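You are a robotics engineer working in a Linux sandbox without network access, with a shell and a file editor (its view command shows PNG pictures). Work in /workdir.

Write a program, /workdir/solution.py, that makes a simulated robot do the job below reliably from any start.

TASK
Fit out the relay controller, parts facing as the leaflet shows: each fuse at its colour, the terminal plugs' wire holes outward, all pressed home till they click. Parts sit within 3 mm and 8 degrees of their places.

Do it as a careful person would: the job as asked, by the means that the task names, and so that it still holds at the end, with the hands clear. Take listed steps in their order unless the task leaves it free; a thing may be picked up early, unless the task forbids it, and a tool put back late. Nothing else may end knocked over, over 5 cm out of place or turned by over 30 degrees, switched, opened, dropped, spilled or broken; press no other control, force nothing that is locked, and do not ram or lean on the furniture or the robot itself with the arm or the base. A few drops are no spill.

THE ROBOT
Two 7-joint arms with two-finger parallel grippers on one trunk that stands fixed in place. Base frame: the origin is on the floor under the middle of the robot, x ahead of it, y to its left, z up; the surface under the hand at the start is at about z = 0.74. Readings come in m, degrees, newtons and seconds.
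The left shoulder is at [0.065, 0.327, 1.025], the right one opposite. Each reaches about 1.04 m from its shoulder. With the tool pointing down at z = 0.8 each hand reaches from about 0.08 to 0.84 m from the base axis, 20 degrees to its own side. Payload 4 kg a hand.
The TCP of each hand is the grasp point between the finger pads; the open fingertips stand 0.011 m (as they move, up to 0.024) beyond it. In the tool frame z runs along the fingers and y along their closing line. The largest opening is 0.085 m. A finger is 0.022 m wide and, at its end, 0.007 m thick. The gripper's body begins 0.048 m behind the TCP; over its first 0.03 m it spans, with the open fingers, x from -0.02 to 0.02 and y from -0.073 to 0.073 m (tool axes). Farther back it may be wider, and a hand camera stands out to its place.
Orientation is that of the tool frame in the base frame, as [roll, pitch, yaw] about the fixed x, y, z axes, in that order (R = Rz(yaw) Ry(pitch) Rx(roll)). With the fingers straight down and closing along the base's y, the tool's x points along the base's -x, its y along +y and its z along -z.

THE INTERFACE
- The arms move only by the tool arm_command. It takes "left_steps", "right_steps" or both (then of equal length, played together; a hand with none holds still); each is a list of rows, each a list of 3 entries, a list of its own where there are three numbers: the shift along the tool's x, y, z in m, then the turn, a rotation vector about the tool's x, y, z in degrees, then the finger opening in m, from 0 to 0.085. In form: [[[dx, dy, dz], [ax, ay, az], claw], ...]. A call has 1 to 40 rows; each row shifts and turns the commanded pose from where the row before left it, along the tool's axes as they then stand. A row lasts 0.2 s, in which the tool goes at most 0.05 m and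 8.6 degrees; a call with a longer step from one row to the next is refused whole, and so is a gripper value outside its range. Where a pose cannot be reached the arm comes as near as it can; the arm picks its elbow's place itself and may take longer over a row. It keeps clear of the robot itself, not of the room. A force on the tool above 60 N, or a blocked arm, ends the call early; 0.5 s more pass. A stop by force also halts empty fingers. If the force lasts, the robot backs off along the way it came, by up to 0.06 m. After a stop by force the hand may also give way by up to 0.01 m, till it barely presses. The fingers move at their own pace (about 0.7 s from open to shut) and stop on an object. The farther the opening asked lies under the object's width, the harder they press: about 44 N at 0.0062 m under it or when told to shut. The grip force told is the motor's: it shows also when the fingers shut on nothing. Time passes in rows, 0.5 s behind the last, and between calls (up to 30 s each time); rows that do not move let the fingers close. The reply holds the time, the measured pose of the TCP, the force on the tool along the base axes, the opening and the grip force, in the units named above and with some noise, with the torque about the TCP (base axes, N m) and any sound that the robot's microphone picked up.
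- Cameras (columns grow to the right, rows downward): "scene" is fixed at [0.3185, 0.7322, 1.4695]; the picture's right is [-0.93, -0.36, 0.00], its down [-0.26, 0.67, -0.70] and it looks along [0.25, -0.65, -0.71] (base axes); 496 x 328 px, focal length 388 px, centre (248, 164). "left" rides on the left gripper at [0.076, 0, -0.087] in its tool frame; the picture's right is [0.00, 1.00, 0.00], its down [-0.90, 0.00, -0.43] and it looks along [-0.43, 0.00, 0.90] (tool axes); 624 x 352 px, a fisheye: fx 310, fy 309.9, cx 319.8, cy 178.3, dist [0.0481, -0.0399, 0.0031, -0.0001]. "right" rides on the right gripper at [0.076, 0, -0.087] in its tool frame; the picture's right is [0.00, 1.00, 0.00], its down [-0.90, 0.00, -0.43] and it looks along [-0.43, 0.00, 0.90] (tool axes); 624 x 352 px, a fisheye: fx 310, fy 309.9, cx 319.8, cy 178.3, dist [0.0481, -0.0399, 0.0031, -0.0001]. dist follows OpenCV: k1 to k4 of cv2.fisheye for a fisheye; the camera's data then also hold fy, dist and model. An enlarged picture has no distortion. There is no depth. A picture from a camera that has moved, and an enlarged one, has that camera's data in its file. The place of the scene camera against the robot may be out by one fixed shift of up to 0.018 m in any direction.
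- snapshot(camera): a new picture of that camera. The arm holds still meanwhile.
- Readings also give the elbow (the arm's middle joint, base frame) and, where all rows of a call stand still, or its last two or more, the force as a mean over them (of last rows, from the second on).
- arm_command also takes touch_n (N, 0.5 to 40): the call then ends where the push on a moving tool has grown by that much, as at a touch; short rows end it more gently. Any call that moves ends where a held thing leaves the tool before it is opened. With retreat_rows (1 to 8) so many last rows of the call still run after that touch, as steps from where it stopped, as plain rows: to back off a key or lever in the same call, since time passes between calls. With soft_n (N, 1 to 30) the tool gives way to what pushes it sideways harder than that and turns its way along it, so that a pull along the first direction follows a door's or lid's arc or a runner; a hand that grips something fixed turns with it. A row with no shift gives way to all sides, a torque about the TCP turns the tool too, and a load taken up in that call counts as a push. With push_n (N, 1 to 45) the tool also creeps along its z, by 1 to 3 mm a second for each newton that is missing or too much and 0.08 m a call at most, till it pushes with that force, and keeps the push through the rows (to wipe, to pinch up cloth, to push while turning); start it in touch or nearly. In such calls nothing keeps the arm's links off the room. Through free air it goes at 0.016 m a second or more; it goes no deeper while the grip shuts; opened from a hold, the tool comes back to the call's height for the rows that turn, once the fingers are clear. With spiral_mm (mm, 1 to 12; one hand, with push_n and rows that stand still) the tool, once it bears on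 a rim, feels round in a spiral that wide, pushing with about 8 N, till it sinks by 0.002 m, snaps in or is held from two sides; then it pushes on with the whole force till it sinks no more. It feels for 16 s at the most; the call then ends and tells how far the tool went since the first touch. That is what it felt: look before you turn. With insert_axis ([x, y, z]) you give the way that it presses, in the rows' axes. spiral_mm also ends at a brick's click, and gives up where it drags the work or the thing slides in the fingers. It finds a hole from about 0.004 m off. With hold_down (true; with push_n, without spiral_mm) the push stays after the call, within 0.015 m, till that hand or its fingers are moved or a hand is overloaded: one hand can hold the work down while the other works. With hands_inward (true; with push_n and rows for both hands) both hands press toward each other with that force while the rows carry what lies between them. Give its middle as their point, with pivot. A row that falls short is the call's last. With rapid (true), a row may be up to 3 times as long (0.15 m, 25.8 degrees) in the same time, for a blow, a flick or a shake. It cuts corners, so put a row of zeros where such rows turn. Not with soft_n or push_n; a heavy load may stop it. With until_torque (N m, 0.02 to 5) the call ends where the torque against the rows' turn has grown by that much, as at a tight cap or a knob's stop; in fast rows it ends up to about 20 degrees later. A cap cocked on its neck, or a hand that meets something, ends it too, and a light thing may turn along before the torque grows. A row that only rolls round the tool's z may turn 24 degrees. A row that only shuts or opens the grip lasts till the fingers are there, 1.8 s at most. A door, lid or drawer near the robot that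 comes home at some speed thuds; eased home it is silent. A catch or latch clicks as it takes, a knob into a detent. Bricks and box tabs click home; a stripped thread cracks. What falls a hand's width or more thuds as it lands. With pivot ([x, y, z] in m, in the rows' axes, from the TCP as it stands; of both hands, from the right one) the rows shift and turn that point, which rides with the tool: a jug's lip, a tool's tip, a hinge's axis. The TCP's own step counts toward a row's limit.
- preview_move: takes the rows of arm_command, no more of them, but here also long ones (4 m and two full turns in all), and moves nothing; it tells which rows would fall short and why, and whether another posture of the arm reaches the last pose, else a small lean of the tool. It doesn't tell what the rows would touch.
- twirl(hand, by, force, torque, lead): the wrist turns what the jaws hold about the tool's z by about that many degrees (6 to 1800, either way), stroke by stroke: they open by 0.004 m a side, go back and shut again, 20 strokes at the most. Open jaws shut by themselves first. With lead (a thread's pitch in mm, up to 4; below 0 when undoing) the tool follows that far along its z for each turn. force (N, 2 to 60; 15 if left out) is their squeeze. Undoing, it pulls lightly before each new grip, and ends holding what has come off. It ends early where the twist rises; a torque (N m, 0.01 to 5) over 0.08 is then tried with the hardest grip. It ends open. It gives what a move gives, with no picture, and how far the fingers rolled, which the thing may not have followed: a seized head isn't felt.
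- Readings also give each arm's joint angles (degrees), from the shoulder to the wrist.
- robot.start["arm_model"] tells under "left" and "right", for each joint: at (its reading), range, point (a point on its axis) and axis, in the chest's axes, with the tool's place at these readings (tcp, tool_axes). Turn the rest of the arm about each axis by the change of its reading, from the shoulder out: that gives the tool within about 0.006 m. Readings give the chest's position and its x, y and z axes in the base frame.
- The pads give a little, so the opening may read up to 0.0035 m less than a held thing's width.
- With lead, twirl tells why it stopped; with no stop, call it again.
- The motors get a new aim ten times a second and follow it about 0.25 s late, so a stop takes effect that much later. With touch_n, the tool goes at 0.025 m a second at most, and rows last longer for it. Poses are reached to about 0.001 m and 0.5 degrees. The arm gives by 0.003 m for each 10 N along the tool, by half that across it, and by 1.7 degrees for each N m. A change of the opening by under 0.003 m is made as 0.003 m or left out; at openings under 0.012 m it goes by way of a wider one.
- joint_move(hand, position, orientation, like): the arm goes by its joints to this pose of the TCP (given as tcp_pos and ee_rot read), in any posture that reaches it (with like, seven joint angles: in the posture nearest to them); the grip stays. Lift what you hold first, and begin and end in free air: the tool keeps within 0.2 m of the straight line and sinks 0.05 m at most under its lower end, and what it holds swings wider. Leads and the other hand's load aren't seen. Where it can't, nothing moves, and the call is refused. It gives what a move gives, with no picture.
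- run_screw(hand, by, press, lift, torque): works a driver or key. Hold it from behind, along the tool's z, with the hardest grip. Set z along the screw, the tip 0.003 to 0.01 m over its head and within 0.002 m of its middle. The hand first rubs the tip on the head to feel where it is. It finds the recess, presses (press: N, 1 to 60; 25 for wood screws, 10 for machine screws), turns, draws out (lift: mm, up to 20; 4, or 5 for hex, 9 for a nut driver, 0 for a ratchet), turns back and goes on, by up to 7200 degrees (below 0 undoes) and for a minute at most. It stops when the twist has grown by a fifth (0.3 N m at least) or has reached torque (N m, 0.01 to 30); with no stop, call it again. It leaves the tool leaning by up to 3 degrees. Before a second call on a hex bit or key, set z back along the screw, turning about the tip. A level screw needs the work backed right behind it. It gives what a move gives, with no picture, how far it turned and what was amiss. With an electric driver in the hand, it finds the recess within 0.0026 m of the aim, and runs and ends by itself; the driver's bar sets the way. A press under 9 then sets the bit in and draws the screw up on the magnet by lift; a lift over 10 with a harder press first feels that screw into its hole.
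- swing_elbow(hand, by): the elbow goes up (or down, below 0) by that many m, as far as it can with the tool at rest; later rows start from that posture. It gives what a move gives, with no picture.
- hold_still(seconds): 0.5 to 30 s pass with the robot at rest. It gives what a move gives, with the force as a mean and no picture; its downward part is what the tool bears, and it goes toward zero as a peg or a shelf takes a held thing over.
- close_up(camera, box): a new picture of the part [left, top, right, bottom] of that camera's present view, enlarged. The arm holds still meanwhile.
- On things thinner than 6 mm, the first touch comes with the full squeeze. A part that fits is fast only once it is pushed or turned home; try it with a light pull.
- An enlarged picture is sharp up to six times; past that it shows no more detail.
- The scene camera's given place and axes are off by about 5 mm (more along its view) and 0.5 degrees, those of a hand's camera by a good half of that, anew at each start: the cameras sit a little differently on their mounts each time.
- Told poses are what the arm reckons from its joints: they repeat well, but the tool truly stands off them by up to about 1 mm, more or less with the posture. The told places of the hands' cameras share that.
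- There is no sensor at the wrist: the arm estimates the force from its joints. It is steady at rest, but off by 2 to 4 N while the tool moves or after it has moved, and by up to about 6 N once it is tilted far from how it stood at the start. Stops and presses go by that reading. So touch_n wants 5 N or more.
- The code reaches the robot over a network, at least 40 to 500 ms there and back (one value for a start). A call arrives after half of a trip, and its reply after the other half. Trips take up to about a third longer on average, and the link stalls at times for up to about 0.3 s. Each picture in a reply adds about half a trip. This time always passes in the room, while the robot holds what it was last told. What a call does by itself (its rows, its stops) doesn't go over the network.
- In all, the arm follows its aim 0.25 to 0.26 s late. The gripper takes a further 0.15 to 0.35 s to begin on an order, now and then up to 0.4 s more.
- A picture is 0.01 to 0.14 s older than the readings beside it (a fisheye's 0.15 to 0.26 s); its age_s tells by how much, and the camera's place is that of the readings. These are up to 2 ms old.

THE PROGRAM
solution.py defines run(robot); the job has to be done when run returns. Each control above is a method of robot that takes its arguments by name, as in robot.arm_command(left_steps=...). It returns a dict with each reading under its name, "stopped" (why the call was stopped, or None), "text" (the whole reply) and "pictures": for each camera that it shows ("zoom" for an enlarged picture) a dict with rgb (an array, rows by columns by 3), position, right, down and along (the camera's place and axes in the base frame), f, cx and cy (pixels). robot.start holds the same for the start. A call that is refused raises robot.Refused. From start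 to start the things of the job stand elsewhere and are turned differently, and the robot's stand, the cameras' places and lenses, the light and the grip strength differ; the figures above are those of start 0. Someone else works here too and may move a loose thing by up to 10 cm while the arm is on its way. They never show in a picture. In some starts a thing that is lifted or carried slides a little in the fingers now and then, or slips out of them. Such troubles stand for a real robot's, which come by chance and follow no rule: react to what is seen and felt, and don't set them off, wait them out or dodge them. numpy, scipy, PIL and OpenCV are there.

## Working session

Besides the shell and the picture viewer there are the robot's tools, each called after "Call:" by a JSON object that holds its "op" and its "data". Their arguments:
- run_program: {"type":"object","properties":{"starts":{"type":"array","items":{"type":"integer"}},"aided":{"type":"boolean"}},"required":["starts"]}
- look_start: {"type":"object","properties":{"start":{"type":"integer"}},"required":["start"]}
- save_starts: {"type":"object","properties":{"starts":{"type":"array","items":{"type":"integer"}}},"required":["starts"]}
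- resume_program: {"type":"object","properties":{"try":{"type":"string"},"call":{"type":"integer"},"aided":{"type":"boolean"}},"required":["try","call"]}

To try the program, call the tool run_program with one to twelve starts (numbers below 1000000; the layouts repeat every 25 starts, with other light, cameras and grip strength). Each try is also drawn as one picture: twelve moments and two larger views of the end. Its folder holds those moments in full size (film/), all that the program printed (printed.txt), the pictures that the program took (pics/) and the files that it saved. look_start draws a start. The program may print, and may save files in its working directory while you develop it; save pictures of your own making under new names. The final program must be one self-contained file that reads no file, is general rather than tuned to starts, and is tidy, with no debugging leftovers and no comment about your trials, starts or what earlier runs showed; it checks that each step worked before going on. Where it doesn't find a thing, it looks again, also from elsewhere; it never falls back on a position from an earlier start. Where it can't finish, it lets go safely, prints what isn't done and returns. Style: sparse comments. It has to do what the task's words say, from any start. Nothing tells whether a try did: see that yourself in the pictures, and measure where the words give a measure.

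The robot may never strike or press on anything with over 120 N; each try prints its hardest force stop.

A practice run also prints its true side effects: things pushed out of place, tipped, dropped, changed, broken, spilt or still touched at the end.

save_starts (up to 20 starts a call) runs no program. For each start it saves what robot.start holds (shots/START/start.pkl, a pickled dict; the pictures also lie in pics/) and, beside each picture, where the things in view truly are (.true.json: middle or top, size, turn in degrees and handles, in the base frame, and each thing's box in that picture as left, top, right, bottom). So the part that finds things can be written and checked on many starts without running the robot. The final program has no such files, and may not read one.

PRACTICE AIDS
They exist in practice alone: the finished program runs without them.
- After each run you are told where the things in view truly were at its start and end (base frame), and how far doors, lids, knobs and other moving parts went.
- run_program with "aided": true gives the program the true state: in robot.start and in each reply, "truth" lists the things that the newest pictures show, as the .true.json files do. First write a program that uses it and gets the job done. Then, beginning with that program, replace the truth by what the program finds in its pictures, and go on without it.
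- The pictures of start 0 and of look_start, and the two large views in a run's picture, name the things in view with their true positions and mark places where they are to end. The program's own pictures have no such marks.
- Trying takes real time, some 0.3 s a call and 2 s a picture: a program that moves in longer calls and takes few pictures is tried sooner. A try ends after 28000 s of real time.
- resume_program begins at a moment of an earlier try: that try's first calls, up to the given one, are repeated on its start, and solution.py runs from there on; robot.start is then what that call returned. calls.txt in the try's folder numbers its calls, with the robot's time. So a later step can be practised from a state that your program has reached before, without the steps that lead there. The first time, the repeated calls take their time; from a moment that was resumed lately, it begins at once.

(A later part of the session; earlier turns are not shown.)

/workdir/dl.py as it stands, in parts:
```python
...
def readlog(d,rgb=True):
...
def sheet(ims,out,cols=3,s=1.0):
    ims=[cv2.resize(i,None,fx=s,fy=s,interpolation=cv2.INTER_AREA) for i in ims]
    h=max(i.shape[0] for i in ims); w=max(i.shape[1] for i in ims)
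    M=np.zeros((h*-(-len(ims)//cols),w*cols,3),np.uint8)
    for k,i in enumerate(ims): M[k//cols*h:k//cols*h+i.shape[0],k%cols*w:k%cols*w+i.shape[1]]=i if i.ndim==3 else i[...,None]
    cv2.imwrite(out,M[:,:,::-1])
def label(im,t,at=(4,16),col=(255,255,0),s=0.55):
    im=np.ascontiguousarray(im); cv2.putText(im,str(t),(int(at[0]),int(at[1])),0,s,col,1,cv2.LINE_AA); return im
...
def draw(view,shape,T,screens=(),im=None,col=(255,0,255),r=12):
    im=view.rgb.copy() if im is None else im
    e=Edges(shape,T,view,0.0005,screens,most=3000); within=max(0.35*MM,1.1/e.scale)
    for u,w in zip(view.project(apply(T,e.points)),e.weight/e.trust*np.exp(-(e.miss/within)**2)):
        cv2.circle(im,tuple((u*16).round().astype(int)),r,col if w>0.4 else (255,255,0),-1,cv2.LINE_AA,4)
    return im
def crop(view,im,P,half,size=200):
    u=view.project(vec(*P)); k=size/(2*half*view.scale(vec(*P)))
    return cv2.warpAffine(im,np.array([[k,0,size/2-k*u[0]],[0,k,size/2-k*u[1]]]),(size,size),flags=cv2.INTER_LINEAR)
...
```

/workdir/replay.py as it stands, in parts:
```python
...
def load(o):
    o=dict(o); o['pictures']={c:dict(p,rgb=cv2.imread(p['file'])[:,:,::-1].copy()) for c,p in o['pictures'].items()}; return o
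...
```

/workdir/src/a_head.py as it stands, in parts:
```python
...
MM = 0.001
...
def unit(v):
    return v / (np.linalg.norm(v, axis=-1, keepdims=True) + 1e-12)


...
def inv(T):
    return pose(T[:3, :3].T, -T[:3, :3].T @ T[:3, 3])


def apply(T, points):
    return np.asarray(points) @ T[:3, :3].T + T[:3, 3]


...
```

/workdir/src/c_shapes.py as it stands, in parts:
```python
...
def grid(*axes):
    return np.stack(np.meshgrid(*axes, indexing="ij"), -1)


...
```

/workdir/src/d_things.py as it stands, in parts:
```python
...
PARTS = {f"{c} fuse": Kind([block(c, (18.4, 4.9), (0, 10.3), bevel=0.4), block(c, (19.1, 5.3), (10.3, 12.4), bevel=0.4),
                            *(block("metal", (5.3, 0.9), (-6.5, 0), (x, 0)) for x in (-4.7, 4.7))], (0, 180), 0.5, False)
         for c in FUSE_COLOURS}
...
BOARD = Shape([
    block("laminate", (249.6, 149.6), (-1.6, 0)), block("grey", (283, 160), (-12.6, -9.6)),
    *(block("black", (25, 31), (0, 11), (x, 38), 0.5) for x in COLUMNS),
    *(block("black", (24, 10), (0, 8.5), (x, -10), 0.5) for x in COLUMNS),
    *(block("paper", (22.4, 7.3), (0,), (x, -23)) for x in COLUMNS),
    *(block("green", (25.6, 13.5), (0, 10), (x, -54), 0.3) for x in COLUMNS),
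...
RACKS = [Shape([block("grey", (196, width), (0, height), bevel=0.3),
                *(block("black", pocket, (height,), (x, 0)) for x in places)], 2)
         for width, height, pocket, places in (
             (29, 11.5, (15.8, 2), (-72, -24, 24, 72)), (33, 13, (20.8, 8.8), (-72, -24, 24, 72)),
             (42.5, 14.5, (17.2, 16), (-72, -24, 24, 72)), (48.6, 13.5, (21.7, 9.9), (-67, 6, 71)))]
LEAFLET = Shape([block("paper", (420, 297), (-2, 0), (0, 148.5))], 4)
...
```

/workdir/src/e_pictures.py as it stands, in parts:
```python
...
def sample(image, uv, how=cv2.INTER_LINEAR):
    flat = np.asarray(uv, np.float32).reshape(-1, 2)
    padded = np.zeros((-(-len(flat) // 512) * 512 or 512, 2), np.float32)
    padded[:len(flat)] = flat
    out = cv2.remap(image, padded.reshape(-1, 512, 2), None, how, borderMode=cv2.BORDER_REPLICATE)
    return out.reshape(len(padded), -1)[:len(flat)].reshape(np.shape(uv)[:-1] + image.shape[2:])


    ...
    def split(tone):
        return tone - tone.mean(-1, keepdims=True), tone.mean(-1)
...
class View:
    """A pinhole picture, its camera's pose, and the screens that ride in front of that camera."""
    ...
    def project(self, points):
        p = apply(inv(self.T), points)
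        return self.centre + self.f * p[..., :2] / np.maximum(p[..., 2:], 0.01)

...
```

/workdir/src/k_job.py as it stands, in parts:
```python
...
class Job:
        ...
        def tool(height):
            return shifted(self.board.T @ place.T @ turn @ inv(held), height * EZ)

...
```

```bash
cd /workdir && cat src/k_job.py; cat dl.py replay.py lg.py fin.py
```

```text
# ---------------------------------------------------------------- the job

def trace(*words):  #DEV
    print(f"{JOB.link.readings['time']:6.1f}", *(np.round(w, 2) if isinstance(w, (float, np.ndarray)) else w for w in words), flush=True, file=open("trace.txt", "a"))  #DEV


def truth(name, T):  #DEV
    c = apply(T, PARTS[name].shape.middle)  #DEV
    things = [t for t in getattr(JOB.link.robot, "truth", None) or [] if name.split()[0] in t["name"] or name == "plug" and "plug" in t["name"]]  #DEV
    if not things: return ""  #DEV
    t = min(things, key=lambda t: np.linalg.norm(t["centre"] - c))  #DEV
    return f"err {np.round((c - t['centre']) / MM, 1)} tilt {tilt_of(T):.0f}/{t['tilt']} yaw {heading(T[:3, 0]):.0f}/{t['yaw']}"  #DEV


class Thing:
    def __init__(self, name, T, shape=None):
        self.name, self.T, self.kind = name, T, PARTS.get(name)
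        self.shape = shape or self.kind.shape
        self.placed, self.tries = False, 0

    @property
    def middle(self):
        return apply(self.T, self.shape.middle)


class Place:
    def __init__(self, name, T):
        self.name, self.T, self.filled = name, T, False


def hover(tool):
    return shifted(tool, 0.03 * EZ - 0.04 * tool[:3, 2])


class Job:
    SWEEP = (("left", 0.25, ((0.36, 0), (0.55, 0), (0.69, 15))), ("right", -0.44, ((0.36, 0), (0.55, 0), (0.69, 15))),
             ("right", -0.08, ((0.69, 15), (0.55, 0), (0.36, 0))))
    SECOND_SWEEP = (("left", 0.48, ((0.33, 0), (0.52, 0), (0.7, 25))), ("left", 0.1, ((0.7, 25), (0.62, 0), (0.45, 0), (0.3, 0))),
                    ("right", -0.26, ((0.3, 0), (0.45, 0), (0.62, 0), (0.7, 25))), ("right", -0.55, ((0.7, 25), (0.47, 0))))

    def __init__(self, robot):
        self.link = Link(robot)
        self.arms = [Arm(self.link, side) for side in HANDS]
        self.arms[0].other, self.arms[1].other = self.arms[::-1]
        self.board, self.furniture, self.loose, self.places = None, [], [], []
        self.failures = []

    def things(self, but=None):
        fitted = [Thing(place.name, self.board.T @ place.T) for place in self.places if place.filled]
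        return [thing for thing in self.furniture + fitted + self.loose if thing is not but]

    def solids(self, but=None):
        return [(thing.T, thing.shape) for thing in self.things(but)]

    def use(self, arm):
        arm.other.park()
        self.arm = arm
        return arm

    # ------------------------------------------------------------ looking

    def sweep(self, columns):
        views = []
        for side, y, stops in columns:
            for x, lean in stops:
                try:
                    arm = self.use(self.arms[HANDS.index(side)])
                    if arm.claw != WIDEST:
                        arm.grip(WIDEST)
                    arm.go(pose(downward(0, lean), (x, y, TABLE + 0.26)))
                    views += arm.tiles()
                except Trouble as trouble:
                    trace("sweep", side, x, y, trouble)  #DEV
                    continue
        return views

    def find_furniture(self, views):
        ground = ground_map(views, TABLE + BOARD_HEIGHT)
        board = find_board(views, ground)
        if board is None:
            return False
        foot = find_leaflet(views, board)
        self.board = Thing("board", board, BOARD)
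        self.furniture = [self.board, *(Thing("rack", *rack) for rack in
                                        find_racks(views, ground, [(board, BOARD), *([] if foot is None else [(foot, LEAFLET_FOOT)])]))]
        if foot is not None:
            self.furniture.append(Thing("leaflet", foot @ LEAFLET_SLOPE, LEAFLET))
            for arm in self.arms:
                arm.leaflet = KDTree(apply(foot @ LEAFLET_SLOPE, LEAFLET.skin(8 * MM)[0]))
        self.places = self.places or [Place(*place) for place in places(read_labels(views, board))]
        return True

    def missing(self):
        names = [place.name for place in self.places if not place.filled]
        for part in self.loose:
            names.remove(part.name)
        return names

    def find_missing(self, views):
        sights = [Sight(view, self.solids()) for view in views]
        self.loose += [Thing(*found) for found in find_parts(sights, self.missing())]

    def survey(self):
        """Finds everything afresh; looks from more places if something stays unseen."""
        self.loose, views = [], []
        for columns in (self.SWEEP, self.SECOND_SWEEP):
            views += self.sweep(columns)
            if self.find_furniture(views):
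                self.find_missing(views)
                trace("survey", len(self.furniture), len(self.loose), "missing", self.missing())  #DEV
                if not self.missing():
                    return

    def search(self, point):
        """Looks for what is missing about that point, then everywhere."""
        for x in (point[0] + 0.02, point[0] - 0.08):
            side = self.arm.side if point[1] * self.arm.kin.side > -0.1 else self.arm.other.side
            self.find_missing(self.sweep([(side, point[1], [(np.clip(x, 0.3, 0.69), np.clip((x - 0.6) * 150, 0, 25))])]))
            trace("search", self.missing())  #DEV
            if not self.missing():
                return
        self.survey()

    def sight(self, part, field):
        """Looks at the part, and corrects the places of the things about it."""
        things = self.things(part)
        sight = Sight(self.arm.look(part.middle, field), [(thing.T, thing.shape) for thing in things])
        for thing, solid in zip(things, sight.solids):
            if near([solid], part.middle, field / 3):
                thing.T = solid[0]
        return sight

    def locate(self, part, sights):
        guesses = [(0, part.T, bool((part.kind.rests @ part.T[2, :3]).max() > 0.999)), *sights[0].guesses(part.kind, part.middle)]
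        score, T = fit_part(part.kind, guesses, sights, part.T if part.placed else None)
        trace(" locate", score, *part.kind.apart(T, part.T) * vec(1000, 1), truth(part.name, T))  #DEV
        if score < 0.95:
            others = [c for c in candidates(sights[:1], [part.name]) if c[0] > score]
            score, _, T = max(others, key=lambda c: c[0], default=(score, None, T))
            trace(" locate again", score, truth(part.name, T))  #DEV
        if score < 0.75:
            self.loose.remove(part)
            raise Trouble(f"the {part.name} is not where it was")
        part.T = T

    def refit_board(self, views, part, held):
        for view in views:
            view.screens = [view.screens[0], (view.tool @ held, part.shape.boxes)]
        screens = screens_of([solid for solid in near(self.solids(part), self.board.middle, 0.15) if solid[1] not in (BOARD, LEAFLET, *RACKS)])
        T = refine(BOARD, self.board.T, views, level_at(TABLE + BOARD_HEIGHT, 0.15 * MM), (5, 3, 2, 1.2, 0.8, 0.6), screens)
        match = Edges(BOARD, T, views[-1], 0.8 * MM, screens).match()
        trace(" board", match, (T[:3, 3] - self.board.T[:3, 3]) / MM, T[2, 3] / MM, heading(T[:3, 0]))  #DEV
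        for view in views:
            view.screens.pop()
        if match < 0.2:
            raise Trouble("the board is not where it was")
        self.board.T = T

    def in_hand(self, part, held, view):
        score, T = fit_held(part.kind, view.tool @ held, view.tool, Sight(view, self.solids(part)))
        D = inv(view.tool) @ T  #DEV
        trace(" held", score, (apply(D, part.shape.middle) - apply(held, part.shape.middle)) / MM, np.degrees(rotvec(D[:3, :3] @ held[:3, :3].T)), truth(part.name, T))  #DEV
        return inv(view.tool) @ T if score > 0.5 else held

    # ------------------------------------------------------------ handling

    def plan(self, part, place, stay=False):
        present = self.arm.pose[:3, :3]

        def surcharge(arm, R):
            cost = 0.5 * (arm is not self.arm) + stay * 4 * (arm is not self.arm or angle(R.T @ present) > 14)
            return cost + sum(3 for who, T in self.failures if who is arm and angle(R.T @ T[:3, :3]) < 25
                              and np.linalg.norm(T[:3, 3] - part.middle) < 0.05)
        move = plan(part.kind, part.T, place and self.board.T @ place.T, self.solids(part), self.arms, surcharge)
        if move is None:
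            raise Trouble(f"no way to grip the {part.name}")
        return move

    def lookout(self, tool):
        """A pose well over the grip and to its side, clear of the leaflet."""
        arm, options = self.arm, []
        for aside in (0.04, -0.04, 0):
            T = shifted(hover(tool), 0.065 * EZ + aside * tool[:3, 1])
            q = arm.kin.solve(T, arm.joints, [hover(tool), tool])
            if q is not None:
                options.append((arm.kin.cost(T) + 2 * (not aside) - 300 * min(arm.clearances([q])[0, 1:].min(), 0), T))
        if not options:
            raise Trouble("out of reach")
        return min(options, key=lambda option: option[0])[1]

    def approach(self, part, place):
        """Brings a hand over the part, looks twice and gives the move to make; None if another approach suits better."""
        move = self.plan(part, place)
        arm, tool = self.use(move.arm), part.T @ move.grip
        trace(part.name, "->", "seat" if move.goal.seat else f"table {tilt_of(move.goal.T):.0f}", arm.side, part.middle, f"tilt {tilt_of(part.T):.0f} lean {lean_of(tool):.0f}>{lean_of(move.goal.T @ move.grip):.0f} cost {move.cost:.1f}")  #DEV
        self.failures.append((arm, tool))
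        if arm.claw != WIDEST:
            arm.grip(WIDEST)
        arm.go(self.lookout(tool), [hover(tool), tool])
        self.failures.pop()
        sights = []
        for field in (0.2, 0.11):
            if sights:
                arm.slide(shifted(hover(tool), 0.055 * EZ), hover(tool))
            sights.insert(0, self.sight(part, field))
            self.locate(part, sights)
            move = self.plan(part, place, stay=True)
            distance, turn = gap(tool, part.T @ move.grip)
            tool = part.T @ move.grip
            if move.arm is not arm or turn > 25 or distance > 0.03:
                trace(" other plan", distance, turn)  #DEV
                return None
        return move

    def pick(self, part, move):
        """Grips and lifts the part; gives its pose in the tool's frame."""
        arm, tool, tips = self.arm, part.T @ move.grip, part.T @ move.tips
        fits = [s for s in SLACKS if room(tips[:3, :3], tips[:3, 3], np.zeros(1), move.width, s, move.source.cloud)[0] > -1e-4]
        self.failures.append((arm, tool))
        arm.grip(opening_for(move.width, max(fits, default=SLACKS[-1])))
        arm.line(hover(tool))
        for force in (8, 11):
            if arm.line(tool, step=5 * MM, touch_n=force) or gap(arm.pose, tool)[0] < 2 * MM:
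                break
        else:
            raise Trouble("the fingers met something on the way")
        off = (arm.pose[:3, 3] - tool[:3, 3]) / MM  #DEV
        opened = arm.claw
        arm.grip(0)
        trace(" gripped", arm.opening / MM, "of", move.width / MM, off, vec(*self.link.readings[arm.side + "_force"]))  #DEV
        if not (3 * MM if move.rough else move.width - 3.5 * MM) < arm.opening < move.width + 2.5 * MM:
            arm.grip(opened)
            raise Trouble(f"the fingers did not close on the {part.name}")
        arm.holding, held = arm.opening, inv(arm.pose) @ part.T
        held[1, 3] = inv(move.grip)[1, 3]
        held = pose(toward(held[:3, :3] @ move.grip[:3, 1], EY)) @ held
        held[1, 3] -= apply(held, move.grip[:3, 3])[1]
        if not arm.line(shifted(arm.pose, 0.014 * EZ), step=3 * MM, touch_n=15):
            arm.grip(opened)
            raise Trouble(f"the {part.name} does not come away")
        self.failures.pop()
        arm.slide(shifted(tool, 0.095 * EZ))
        return held

    def let_go(self):
        arm = self.arm
        arm.grip(arm.opening + 6 * MM)
        arm.line(hover(arm.pose), step=0.012)

    def put_down(self, part, held, T):
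        arm, tool = self.arm, T @ inv(held)
        arm.go(shifted(tool, 0.095 * EZ), [tool])
        if not part.rough:
            held = self.in_hand(part, held, arm.look(apply(arm.pose @ held, part.shape.middle), 0.09))
            tool = T @ inv(held)
        arm.slide(shifted(tool, 0.05 * EZ))
        arm.line(shifted(tool, -0.012 * EZ), step=4 * MM, touch_n=6)
        part.T, part.placed = arm.pose @ held, True
        trace(" down", (arm.pose[:3, 3] - tool[:3, 3]) / MM)  #DEV
        if arm.pose[2, 3] - tool[2, 3] > 6 * MM:
            raise Trouble("something lies in the way")
        part.T = T
        self.let_go()

    def insert(self, part, held, place, turn):
        """Sets the held part into its socket and pushes; tells whether it clicked."""
        arm, kind, clicks = self.arm, part.kind, self.link.clicks

        def tool(height):
            return shifted(self.board.T @ place.T @ turn @ inv(held), height * EZ)

        def seat():
            return apply(self.board.T, place.T[:3, 3])
        arm.go(tool(0.08), [tool(0)])
        views = [arm.look(seat(), 0.2)]
        self.refit_board(views, part, held)
        held = self.in_hand(part, held, arm.look(apply(arm.pose @ held, part.shape.middle), 0.09))
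        arm.slide(tool(0.05), tool(kind.entry + 0.012))
        views.append(arm.look(seat(), 0.12))
        held = self.in_hand(part, held, views[-1])
        self.refit_board(views, part, held)
        arm.slide(tool(kind.entry + 3 * MM), step=0.01)
        arm.push(7)
        height = arm.pose[2, 3] - tool(0)[2, 3]
        trace(" touch", height / MM, (arm.pose[:2, 3] - tool(0)[:2, 3]) / MM, self.link.clicks - clicks)  #DEV
        if height > kind.entry - 2 * MM and self.link.clicks == clicks:
            reply = arm.command([([0, 0, 0], [0, 0, 0])] * 3, push_n=14, spiral_mm=3, insert_axis=(-arm.pose[2, :3]).tolist())
            trace(" spiral", (arm.pose[:3, 3] - tool(0)[:3, 3]) / MM, self.link.clicks - clicks, reply["stopped"][25:70] if reply["stopped"] else None)  #DEV
        for force in (22, 32):
            if self.link.clicks == clicks and arm.pose[2, 3] - tool(0)[2, 3] < kind.entry - 1.5 * MM:
                arm.push(force, 0.045)
                trace(" push", force, (arm.pose[:3, 3] - tool(0)[:3, 3]) / MM, self.link.clicks - clicks)  #DEV
        if self.link.clicks == clicks and arm.pose[2, 3] - tool(0)[2, 3] > kind.entry - 1.5 * MM:
            raise Trouble(f"the {part.name} does not enter its socket")
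        part.T, part.placed = self.board.T @ place.T @ turn, True
        self.let_go()
        return self.link.clicks > clicks

    def rise(self):
        """Lifts the hand clear of the work."""
        arm = self.arm
        if (lack := TABLE + 0.125 - arm.pose[2, 3]) > 0.01:
            arm.line(shifted(arm.pose, lack * EZ))

    def carry(self, part, place):
        """Makes one move with the part toward its place, or with no place aside."""
        part.tries += 1
        move = self.approach(part, place)
        if move is None:
            return
        part.rough = move.rough
        held = self.pick(part, move)
        if not move.goal.seat:
            self.put_down(part, held, move.goal.T)
        elif self.insert(part, held, place, inv(self.board.T @ place.T) @ move.goal.T):
            sight = self.sight(part, 0.1)
            score, T = fit_part(part.kind, [(0, part.T, True)], [sight])
            trace(" HOME", score, *part.kind.apart(T, part.T) * vec(1000, 1), truth(part.name, part.T))  #DEV
            place.filled = True
            self.loose.remove(part)

    def recover(self, part):
        arm = self.arm
        self.rise()
        if arm.holding:
            spot = free_spots(self.solids(part), arm.pose[:3, 3], 1)[0]
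            arm.go(pose(arm.pose[:3, :3], spot + 0.125 * EZ))
            arm.line(shifted(arm.pose, -0.15 * EZ), step=5 * MM, touch_n=7)
            self.let_go()
            self.rise()
            self.loose.remove(part)
        if part not in self.loose:
            self.search(arm.pose[:3, 3])

    def attempt(self, part, place):
        try:
            self.carry(part, place)
        except Trouble as trouble:
            trace("TROUBLE", trouble)  #DEV
            if isinstance(trouble, Slipped):
                self.loose.remove(part)
            self.recover(part)
        self.rise()

    def on_board(self, part):
        return bool(near([(self.board.T, BOARD)], part.middle, 0.01)) and part.middle[2] > TABLE + BOARD_HEIGHT

    def fill(self, place):
        for _ in range(8):
            mine = [part for part in self.loose if part.name == place.name]
            if place.filled or not mine:
                return
            part = min(mine, key=lambda part: (part.tries // 4, not part.placed, -round(part.T[2, 2]), part.middle[0]))
            strays = [other for other in self.loose if other is not part and self.on_board(other) and other.tries < 4]
            self.attempt(*((strays[0], None) if strays else (part, place)))

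    def work(self):
        self.survey()
        for place in self.places:
            self.fill(place)


def run(robot):
    global JOB  #DEV
    job = Job(robot)
    JOB = job  #DEV
    job.work()
    for arm in job.arms:
        arm.park()
    undone = [place.name for place in job.places if not place.filled]
    print("Not fitted: " + ", ".join(undone) if undone else "All parts are fitted.")
import glob,pickle,sys,json,time,os
def source(*names):
    for f in names: exec(compile(open(f'/workdir/src/{f}.py').read(),f,'exec'),globals())
source(*sorted(os.path.basename(f)[:-3] for f in glob.glob('/workdir/src/*.py')))
np.set_printoptions(precision=2,suppress=True,linewidth=170)
def readlog(d,rgb=True):
    f=open(d+'/log.pkl','rb'); L=[]
    while True:
        try: L.append(pickle.load(f))
        except EOFError: break
    files=[x for x in sorted(glob.glob(d+'/pics/*.png'),key=lambda x:int(os.path.basename(x).split('_')[0])) if not os.path.basename(x).startswith('000')]
    k=0
    for i,(name,kw,o) in enumerate(L):
        if not isinstance(o,dict): continue
        for c,p in o['pictures'].items():
            if i==0: p['file']=f'{d}/pics/000_{c}.png'
            else: p['file']=files[k] if k<len(files) else None; k+=1
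            if rgb and p['file'] and os.path.exists(p['file']): p['rgb']=cv2.imread(p['file'])[:,:,::-1].copy()
    return L
def tcp(o,h): return pose(Rotation.from_euler('xyz',o[h+'_ee_rot'],degrees=True).as_matrix(),o[h+'_tcp_pos'])
def survey(s):
    L=readlog(glob.glob(f'/workdir/runs/01[12]_start{s}')[0]); own={'left':[],'right':[]}; tiles=[]; snaps=[]; last=None
    for name,kw,o in L:
        if not isinstance(o,dict): print('refused',s,name,o); continue
        if 'left_tcp_pos' in o: last=o
        if name in('close_up','snapshot'):
            p=list(o['pictures'].values())[0]; h=kw['camera']; p.update(hand=h,tool=tcp(last,h),w=last[h+'_gripper_width'])
            (snaps if name=='snapshot' else own[h] if kw['box'][1]==130 else tiles).append(p)
    truth=json.load(open(f'/workdir/shots/{s%25}/pics/000_scene.true.json'))['things']
    return dict(own=own,tiles=tiles,snaps=snaps,truth=truth,start=L[0][2])
def sheet(ims,out,cols=3,s=1.0):
    ims=[cv2.resize(i,None,fx=s,fy=s,interpolation=cv2.INTER_AREA) for i in ims]
    h=max(i.shape[0] for i in ims); w=max(i.shape[1] for i in ims)
    M=np.zeros((h*-(-len(ims)//cols),w*cols,3),np.uint8)
    for k,i in enumerate(ims): M[k//cols*h:k//cols*h+i.shape[0],k%cols*w:k%cols*w+i.shape[1]]=i if i.ndim==3 else i[...,None]
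    cv2.imwrite(out,M[:,:,::-1])
def label(im,t,at=(4,16),col=(255,255,0),s=0.55):
    im=np.ascontiguousarray(im); cv2.putText(im,str(t),(int(at[0]),int(at[1])),0,s,col,1,cv2.LINE_AA); return im
def views(s,D=None):
    D=D or survey(s); C=pickle.load(open('/workdir/calib.pkl','rb')); V=[]
    for p in D['tiles']:
        v=View(p,*C[s,p['hand']]); v.hand=p['hand']; v.tool=p['tool']; V.append(v)
    return V,D
def draw(view,shape,T,screens=(),im=None,col=(255,0,255),r=12):
    im=view.rgb.copy() if im is None else im
    e=Edges(shape,T,view,0.0005,screens,most=3000); within=max(0.35*MM,1.1/e.scale)
    for u,w in zip(view.project(apply(T,e.points)),e.weight/e.trust*np.exp(-(e.miss/within)**2)):
        cv2.circle(im,tuple((u*16).round().astype(int)),r,col if w>0.4 else (255,255,0),-1,cv2.LINE_AA,4)
    return im
def crop(view,im,P,half,size=200):
    u=view.project(vec(*P)); k=size/(2*half*view.scale(vec(*P)))
    return cv2.warpAffine(im,np.array([[k,0,size/2-k*u[0]],[0,k,size/2-k*u[1]]]),(size,size),flags=cv2.INTER_LINEAR)
def furn(s):
    F={**pickle.load(open('/workdir/furn_a.pkl','rb')),**pickle.load(open('/workdir/furn_b.pkl','rb'))}
    B,Lf,R=F[s]
    return [(B,BOARD),*((T,RACKS[k]) for T,k in R),(Lf@pose(p=-9*MM*EY)@LEAFLET_SLOPE,LEAFLET)]
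def tname(n): return {'green terminal plug':'plug','white knob':'knob','orange relay':'relay'}.get(n, n if 'fuse' in n else n.split(' ',1)[1])
WANT=[n for n in PARTS for _ in range(4 if n in('plug','relay') else 1)]
# replays a run with its own solution.py; dumps the inputs of in_hand and locate
import sys,glob,pickle,os,numpy as np,cv2
d=glob.glob('/workdir/runs/'+sys.argv[1])[0]
G={}; exec(open('/workdir/dl.py').read(),G); L=G['readlog'](d,False)
os.makedirs('/tmp/rp'+sys.argv[1],exist_ok=True); os.chdir('/tmp/rp'+sys.argv[1])
def load(o):
    o=dict(o); o['pictures']={c:dict(p,rgb=cv2.imread(p['file'])[:,:,::-1].copy()) for c,p in o['pictures'].items()}; return o
class R:
    class Refused(Exception): pass
    def __init__(s): s.start=load(L[0][2]); s.i=0; s.truth=None
    def __getattr__(s,name):
        def call(**k):
            s.i+=1; n,kk,o=L[s.i]; assert n==name,(s.i,n,name)
            if not isinstance(o,dict): raise R.Refused(o)
            s.truth=o.get('truth') or s.truth
            return load(o)
        return call
S={'__name__':'sol'}; exec(compile(open(d+'/solution.py').read(),'sol','exec'),S)
out=[]; robot=R()
vi=S['View'].__init__
def init(self,picture,*a,**k): vi(self,picture,*a,**k); self.pic={x:y for x,y in picture.items() if x!='rgb'}; self.args=a; self.truth=robot.truth
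S['View'].__init__=init
def vd(v): return dict(pic=v.pic,shift=v.args[0],gain=v.args[1].copy(),screens=v.args[2],tool=v.tool,truth=v.truth)
def sd(job,part): return [(t.name if t.name!='rack' else S['RACKS'].index(t.shape),t.T) for t in job.things(part)]
J=S['Job']; ih,lo=J.in_hand,J.locate
def in_hand(job,part,held,view):
    r=ih(job,part,held,view); out.append(dict(what='held',name=part.name,held=held,new=r,view=vd(view),things=sd(job,part),t=job.link.readings['time'])); return r
def locate(job,part,sights):
    out.append(dict(what='locate',name=part.name,T=part.T,placed=part.placed,views=[vd(s.view) for s in sights],things=sd(job,part),t=job.link.readings['time'])); lo(job,part,sights); out[-1]['new']=part.T
J.in_hand,J.locate=in_hand,locate
try: S['_run'](robot)
finally: pickle.dump(out,open(d+'/fits.pkl','wb')); print(len(out),robot.i,len(L))
import sys
exec(open('/workdir/dl.py').read())
d=glob.glob(f'/workdir/runs/{sys.argv[1]}')[0]; t0,t1=map(float,sys.argv[2:4]); name=sys.argv[4] if len(sys.argv)>4 else None
L=readlog(d,False); t=0; side='left'
for i,(n,k,o) in enumerate(L):
    if isinstance(o,dict): t=o.get('time',t)
    if not t0<=t<=t1: continue
    side=k.get('hand') or k.get('camera') or ('left' if 'left_steps' in k else 'right' if 'right_steps' in k else side)
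    opt={a:b for a,b in k.items() if a in('touch_n','push_n','spiral_mm','soft_n')}
    rows=k.get(side+'_steps'); 
    if not isinstance(o,dict): print(i,n,'REFUSED',o[:230]); continue
    s=f"{i} {t:.1f} {n[:6]} {side[0]} {opt or ''}"
    if rows: s+=f" n{len(rows)} c{rows[-1][2]*1000:.0f}"
    if side+'_tcp_pos' in o and n not in('close_up',): s+=f" p{np.round(np.array(o[side+'_tcp_pos'])*1000,1)} r{np.array(o[side+'_ee_rot'])} F{np.array(o[side+'_force'])} w{o[side+'_gripper_width']*1000:.1f}"
    if o.get('heard'): s+=f" HEARD {o['heard']}"
    if o.get('stopped'): s+=' ST '+o['stopped'][:int(os.environ.get('W',50))]
    if 'spiral_mm' in k: s+=' TXT '+o['text'][:400].replace('\n',' ')
    if o['pictures']: s+=' '+','.join(os.path.basename(p['file'] or '') for p in o['pictures'].values())
    if name and o.get('truth') and o['pictures']:
        s+=' '+' '.join(f"{np.array(x['centre'])*1000} y{x['yaw']} t{x['tilt']}" for x in o['truth'] if name in x['name'])
    if n!='hold_still': print(s)
exec(open('/workdir/dl.py').read())
for d in sys.argv[1:]:
    L=readlog(glob.glob('/workdir/runs/'+d)[0],False); H={}
    for n,k,o in L:
        if isinstance(o,dict) and o.get('truth') and o['pictures']:
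            for t in o['truth']:
                c=np.round(np.array(t['centre'])*1000).astype(int)
                if 762<c[2]<778 and 'holder' not in t['name']:
                    key=(t['name'],round(c[0]/12),round((c[1]+3)/14)); e=(*c.tolist(),t['yaw'],t['tilt'])
                    if key not in H or H[key][-1]!=e: H.setdefault(key,[]).append(e)
    for k,v in H.items(): print(k[0],v[-3:])
```

```bash
cd /workdir && cat > t14.py <<'EOF'
exec(open('/workdir/dl.py').read())
def mkview(vd):
    p=dict(vd['pic']); p['rgb']=cv2.imread(p['file'])[:,:,::-1].copy()
    v=View(p,vd['shift'],vd['gain'],vd['screens']); v.tool=vd['tool']; v.truth=vd['truth']; return v
def solids_of(things):
    return [(T, RACKS[n] if isinstance(n,int) else BOARD if n=='board' else LEAFLET if n=='leaflet' else PARTS[n].shape) for n,T in things]
if __name__=='__main__':
    F=pickle.load(open(f'runs/{sys.argv[1]}/fits.pkl','rb'))
    H=[f for f in F if f['what']=='held']; print(len(H))
    ims=[]
    for f in H[int(sys.argv[2]):int(sys.argv[3]):int(sys.argv[4])]:
        v=mkview(f['view']); k=PARTS[f['name']]; T=v.tool@f['held']
        im=draw(v,k.shape,T,r=10)
        ims.append(label(crop(v,im,apply(T,k.shape.middle),k.shape.reach*1.35,330),f"{f['name']} {f['t']:.0f}"))
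    sheet(ims,'v/held.png',5)
EOF
python3 t14.py 013_start3 0 60 2; cat runs/013_start3/printed.txt | head -150 | cut -c1-170 | head -5
```

```text
44
Not fitted: yellow fuse, plug
```

View /workdir/v/held.png

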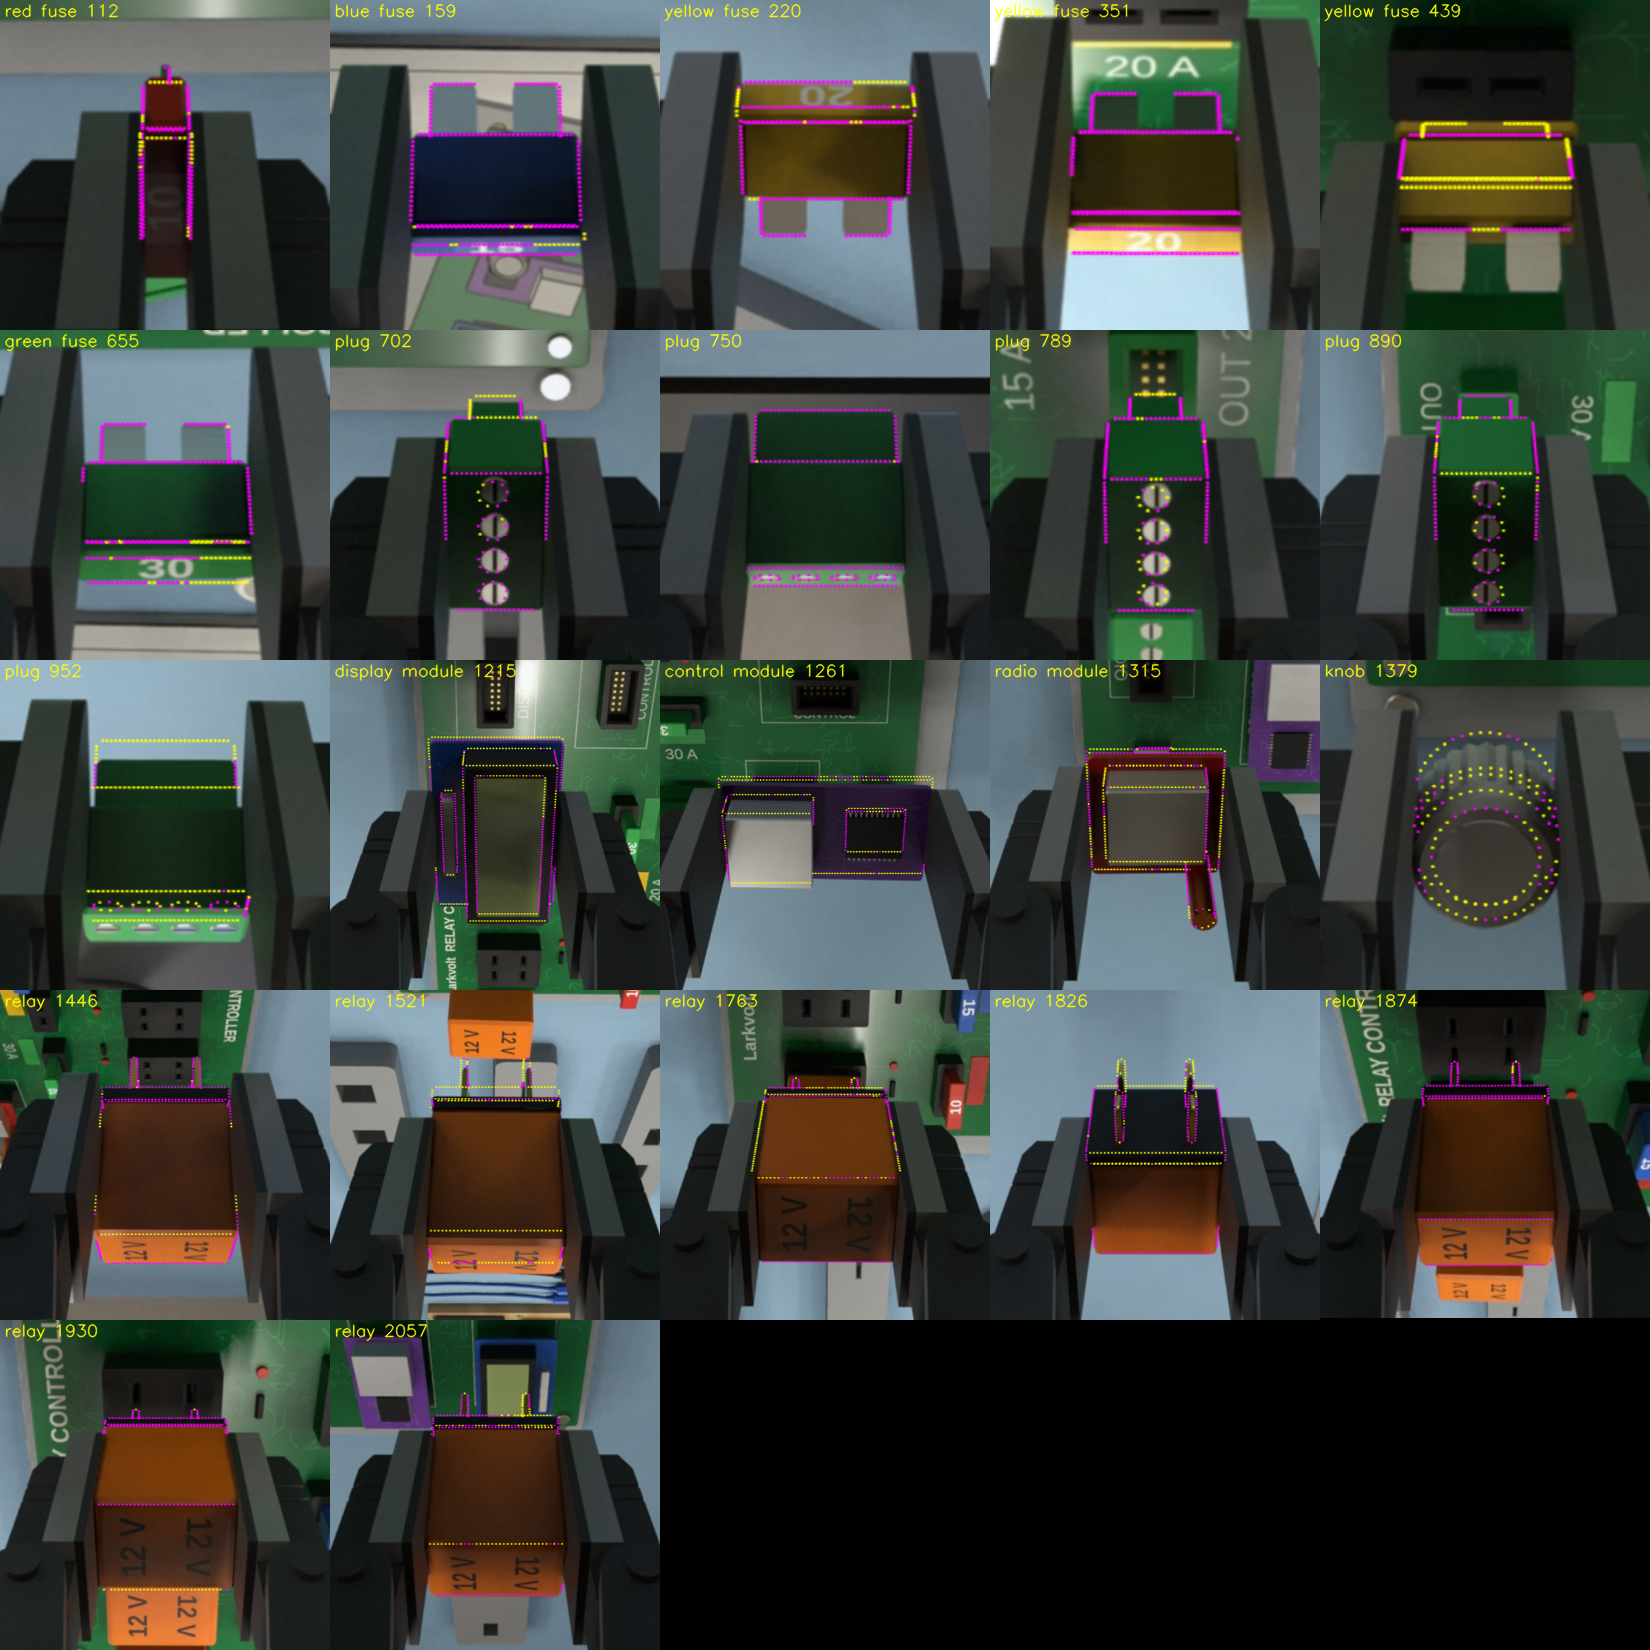

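```bash
cd /workdir && python3 - <<'EOF'
exec(open('/workdir/dl.py').read())
L=readlog('runs/013_start3',False)
print(L[0][2]['arm_model']['left']['range'])
EOF
W=90 python3 lg.py 013_start3 112 135 | cut -c1-260; ls runs; sed -n 1,80p x2.py
```

```text
[[-175.0, 175.0], [-126.0, 126.0], [-175.0, 175.0], [2.0, 145.0], [-175.0, 175.0], [-117.0, 117.0], [-175.0, 175.0]]
67 113.9 arm_co l  n4 c0 p[548.6  76.9 809. ] r[179.8   7.  -90.1] F[-1.  -0.6  0.6] w5.7
69 115.0 close_ l  083_zoom.png
70 116.4 arm_co l  n1 c0 p[549.7  76.7 800.8] r[179.7   5.1 -90. ] F[-0.5  0.1  0.3] w5.7
71 118.1 arm_co l {'touch_n': 7} n24 c0 p[549.9  76.6 798.5] r[179.8   5.2 -90. ] F[-0.6  0.1  1.5] w5.7 ST stopped in row 5 (left hand): the force on the tool changed by as much as was asked; the c
72 121.7 arm_co l {'push_n': 14, 'spiral_mm': 3} n3 c0 p[549.8  75.5 792.5] r[180.    5.1 -89.8] F[-0.3  0.1  1.7] w5.7 HEARD snap ST stopped in row 3 (left hand): it sank and bears again, or is held from two sides; the comm TXT time: 121.7 left_tcp_pos: [0.54
73 123.1 arm_co l  n1 c12 p[549.8  75.5 792.5] r[180.    5.1 -89.7] F[-0.5  0.1  1.3] w12.0
74 124.9 arm_co l  n6 c12 p[549.6  71.7 862.7] r[-179.9    5.   -89.8] F[-1.  -0.2 -0.9] w12.0
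76 126.0 close_ l  092_zoom.png
77 128.1 arm_co l  n1 c85 p[549.8  72.  862.4] r[180.    5.1 -89.7] F[-1.  -0.3 -0.9] w85.3
78 130.7 joint_ l  p[623.8 173.1 906.3] r[-166.6  -19.5  -57.6] F[ 0.5 -1.1  1.1] w85.3
79 134.0 joint_ l  p[680.9 276.9 884.5] r[-179.9  -49.7  -19.9] F[ 2.9 -1.4  0.4] w85.3
003_start0
004_start0
005_start0
006_start0
007_start1
007_start10
007_start14
007_start19
007_start2
007_start3
008_start0
009_start0
010_start0
011_start25
011_start26
011_start27
011_start28
011_start29
011_start30
011_start31
011_start32
011_start33
011_start34
011_start35
011_start36
012_start37
012_start38
012_start39
012_start40
012_start41
012_start42
012_start43
012_start44
012_start45
012_start46
012_start47
012_start48
013_start1
013_start3
014_start1
015_start1
016_start3
017_start1
018_start3
019_start3
020_start3
def run(robot):
    link=Link(robot); arm=Arm.__new__(Arm); arm.link=link; arm.side='left'; arm.claw=0.0; arm.holding=0
    T0=pose(downward(90),(0.5500,0.0780,0.8005)); arm.line(shifted(T0,4*MM*EZ),T0)
    def tr():
        r=link('close_up',camera='left',box=[250,150,400,300]); t=[t for t in r['truth'] if 'red fuse' in t['name']][0]; return t['centre'],t['tilt']
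    def show(w): print(w,((arm.pose[:3,3]-T0[:3,3])/MM).round(1),link.readings['left_force'],tr(),link.clicks)
    arm.push(10); show('in')
    arm.grip(0.015); show('open'); arm.line(shifted(T0,25*MM*EZ)); arm.grip(0); 
    T1=pose(downward(0),T0[:3,3])
    to=unit(vec(0.065-0.55,0.327-0.078,0))
    # compliance on the bare board
    for a in (0,0.15,0.3):
        P=shifted(T1,vec(0.0,0.0205,0)); arm.line(shifted(P,25*MM*EZ)); arm.line(shifted(P,-15*MM*EZ)); arm.push(5); show('board')
        A=arm.pose; d=(-EZ+a*to)*MM
        r=arm.command([((A[:3,:3].T@d*3).tolist(),[0,0,0])]*4+[([0,0,0],[0,0,0])]*3); print(a,((arm.pose[:3,3]-A[:3,3])/MM).round(1),r['left_mean force'],r['left_ft_torque'])
        r=arm.command([((-A[:3,:3].T@d*3).tolist(),[0,0,0])]*5+[([0,0,0],[0,0,0])]*3); print('  back',((arm.pose[:3,3]-A[:3,3])/MM).round(1),r['left_mean force'])
    arm.line(shifted(P,25*MM*EZ),shifted(T1,25*MM*EZ),shifted(T1,3*MM*EZ)); show('over')
    arm.line(shifted(arm.pose,0.03*(-EZ+0.15*to)),step=2*MM,touch_n=22); show('press')
    arm.line(shifted(T1,45*MM*EZ)); show('end')
```

```bash
cd /workdir && W=420 python3 lg.py 013_start3 118 118.5 | cut -c1-620; cat runs/020_start3/printed.txt | cut -c1-160 | head -30; cat runs/019_start3/printed.txt | cut -c1-160 | head -12
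```

```text
71 118.1 arm_co l {'touch_n': 7} n24 c0 p[549.9  76.6 798.5] r[179.8   5.2 -90. ] F[-0.6  0.1  1.5] w5.7 ST stopped in row 5 (left hand): the force on the tool changed by as much as was asked; the commanded pose now lies on the row's line, as far along as the tool got
in [-0.2 -0.4 -2.1] [-1.3, -0.1, 2.1] ([0.55, 0.077, 0.77], 0) 0
open [-0.3 -0.4 -2.2] [-1.1, 0.0, 1.1] ([0.548, 0.077, 0.771], 15) 0
board [ -0.2  20.1 -21.3] [0.3, 0.1, 0.9] ([0.566, 0.067, 0.755], 87) 0
0 [ 0.   0.  -0.1] [-5.56, 3.88, 21.36] [-0.04, 0.28, 0.08]
  back [0.1 0.2 2.9] [0.48, -0.2, -1.11]
board [  0.1  20.8 -21.7] [-0.2, 0.3, 2.2] ([0.566, 0.067, 0.755], 87) 0
0.15 [ 0.   0.  -0.1] [-3.3, 2.27, 20.79] [0.05, 0.18, 0.05]
  back [ 0.6 -0.7  3. ] [0.13, -0.12, -0.67]
board [  0.8  20.1 -21.3] [-0.6, 1.3, 2.4] ([0.566, 0.067, 0.755], 87) 0
0.3 [ 0.  -0.1 -0.1] [-1.33, 1.62, 20.29] [-0.23, 0.03, 0.02]
  back [ 0.7 -0.3  2.9] [-0.46, 0.66, -0.05]
over [-0.1 -0.2  3.4] [-1.5, -0.2, 0.0] ([0.566, 0.067, 0.755], 87) 0
press [ -3.1   1.4 -15.6] [-1.6, -0.5, 1.0] ([0.566, 0.067, 0.755], 87) 0
end [ 0.4 -0.2 44.7] [-0.3, -0.8, -1.5] ([0.566, 0.067, 0.755], 87) 0
rim [-3.1 -0.3 -1.8] [-0.7, 0.1, 1.0] ([0.547, 0.077, 0.771], 1) 0
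rim10 [-2.8 -0.5 -1.7] [-0.4, 0.0, 0.4] ([0.547, 0.077, 0.771], 1) 0
5 [ 0.   0.2 -2.5] [-1.3, -0.9, 1.3] ([0.55, 0.078, 0.77], 1) 0
7 [ 0.   0.1 -2.6] [-1.3, -0.1, 2.1] ([0.55, 0.078, 0.77], 1) 0
9 [ 0.   0.1 -4. ] [0.0, -0.5, -0.6] ([0.55, 0.078, 0.768], 1) 0
11 [ 0.3  0.2 -4.7] [-0.3, -0.1, 0.2] ([0.55, 0.078, 0.768], 1) 0
open [-0.7  0.3 -4.9] [-0.7, -0.1, -0.7] ([0.55, 0.078, 0.768], 0) 0
up [ 0.2 -0.4 25.4] [-1.0, -0.2, -0.2] ([0.55, 0.078, 0.768], 0) 0
('press', 6) [0.5 0.  0.6] [-1.3, 0.3, 1.5] ([0.55, 0.078, 0.768], 1) 0
('press', 10) [ 1.3 -0.6  0.4] [-1.0, 0.4, 2.0] ([0.551, 0.078, 0.768], 4) 0
('press', 14) [ 2.8 -0.7  0.6] [-1.9, 0.4, 2.3] ([0.551, 0.078, 0.768], 9) 0
('press', 18) [ 8.3 -0.7  0.1] [-0.5, 0.2, 3.8] ([0.552, 0.078, 0.768], 15) 0
```

```bash
cd /workdir && cat > t15.py <<'EOF'
import sys
exec(open('/workdir/t14.py').read().split("if __name__")[0])
ims=[]
for run in ('013_start1','013_start3'):
    F=pickle.load(open(f'runs/{run}/fits.pkl','rb'))
    for f in F:
        if f['name']!='plug': continue
        k=PARTS['plug']
        if f['what']=='held': v=mkview(f['view']); T=v.tool@f['new']
        else:
            if 'new' not in f: continue
            v=mkview(f['views'][0]); T=f['new']
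        eye=apply(inv(T),v.eye); s=unit(eye-k.shape.middle)
        if abs(s[1])<0.2: continue
        y=np.sign(s[1])*6.25
        P=grid(np.linspace(-12,12,240),[y],np.linspace(16,-2,180))[:,0].transpose(1,0,2)*MM
        im=sample(v.rgb,v.project(apply(T,P)))
        im=(255*(im/255.)**0.7).astype(np.uint8)
        ims.append(label(im,f"{run[-1]} {f['what'][0]} {f['t']:.0f} {s[1]:+.2f}"))
print(len(ims)); sheet(ims,'v/pl.png',8,0.8)
EOF
python3 t15.py
```

```text
27
```

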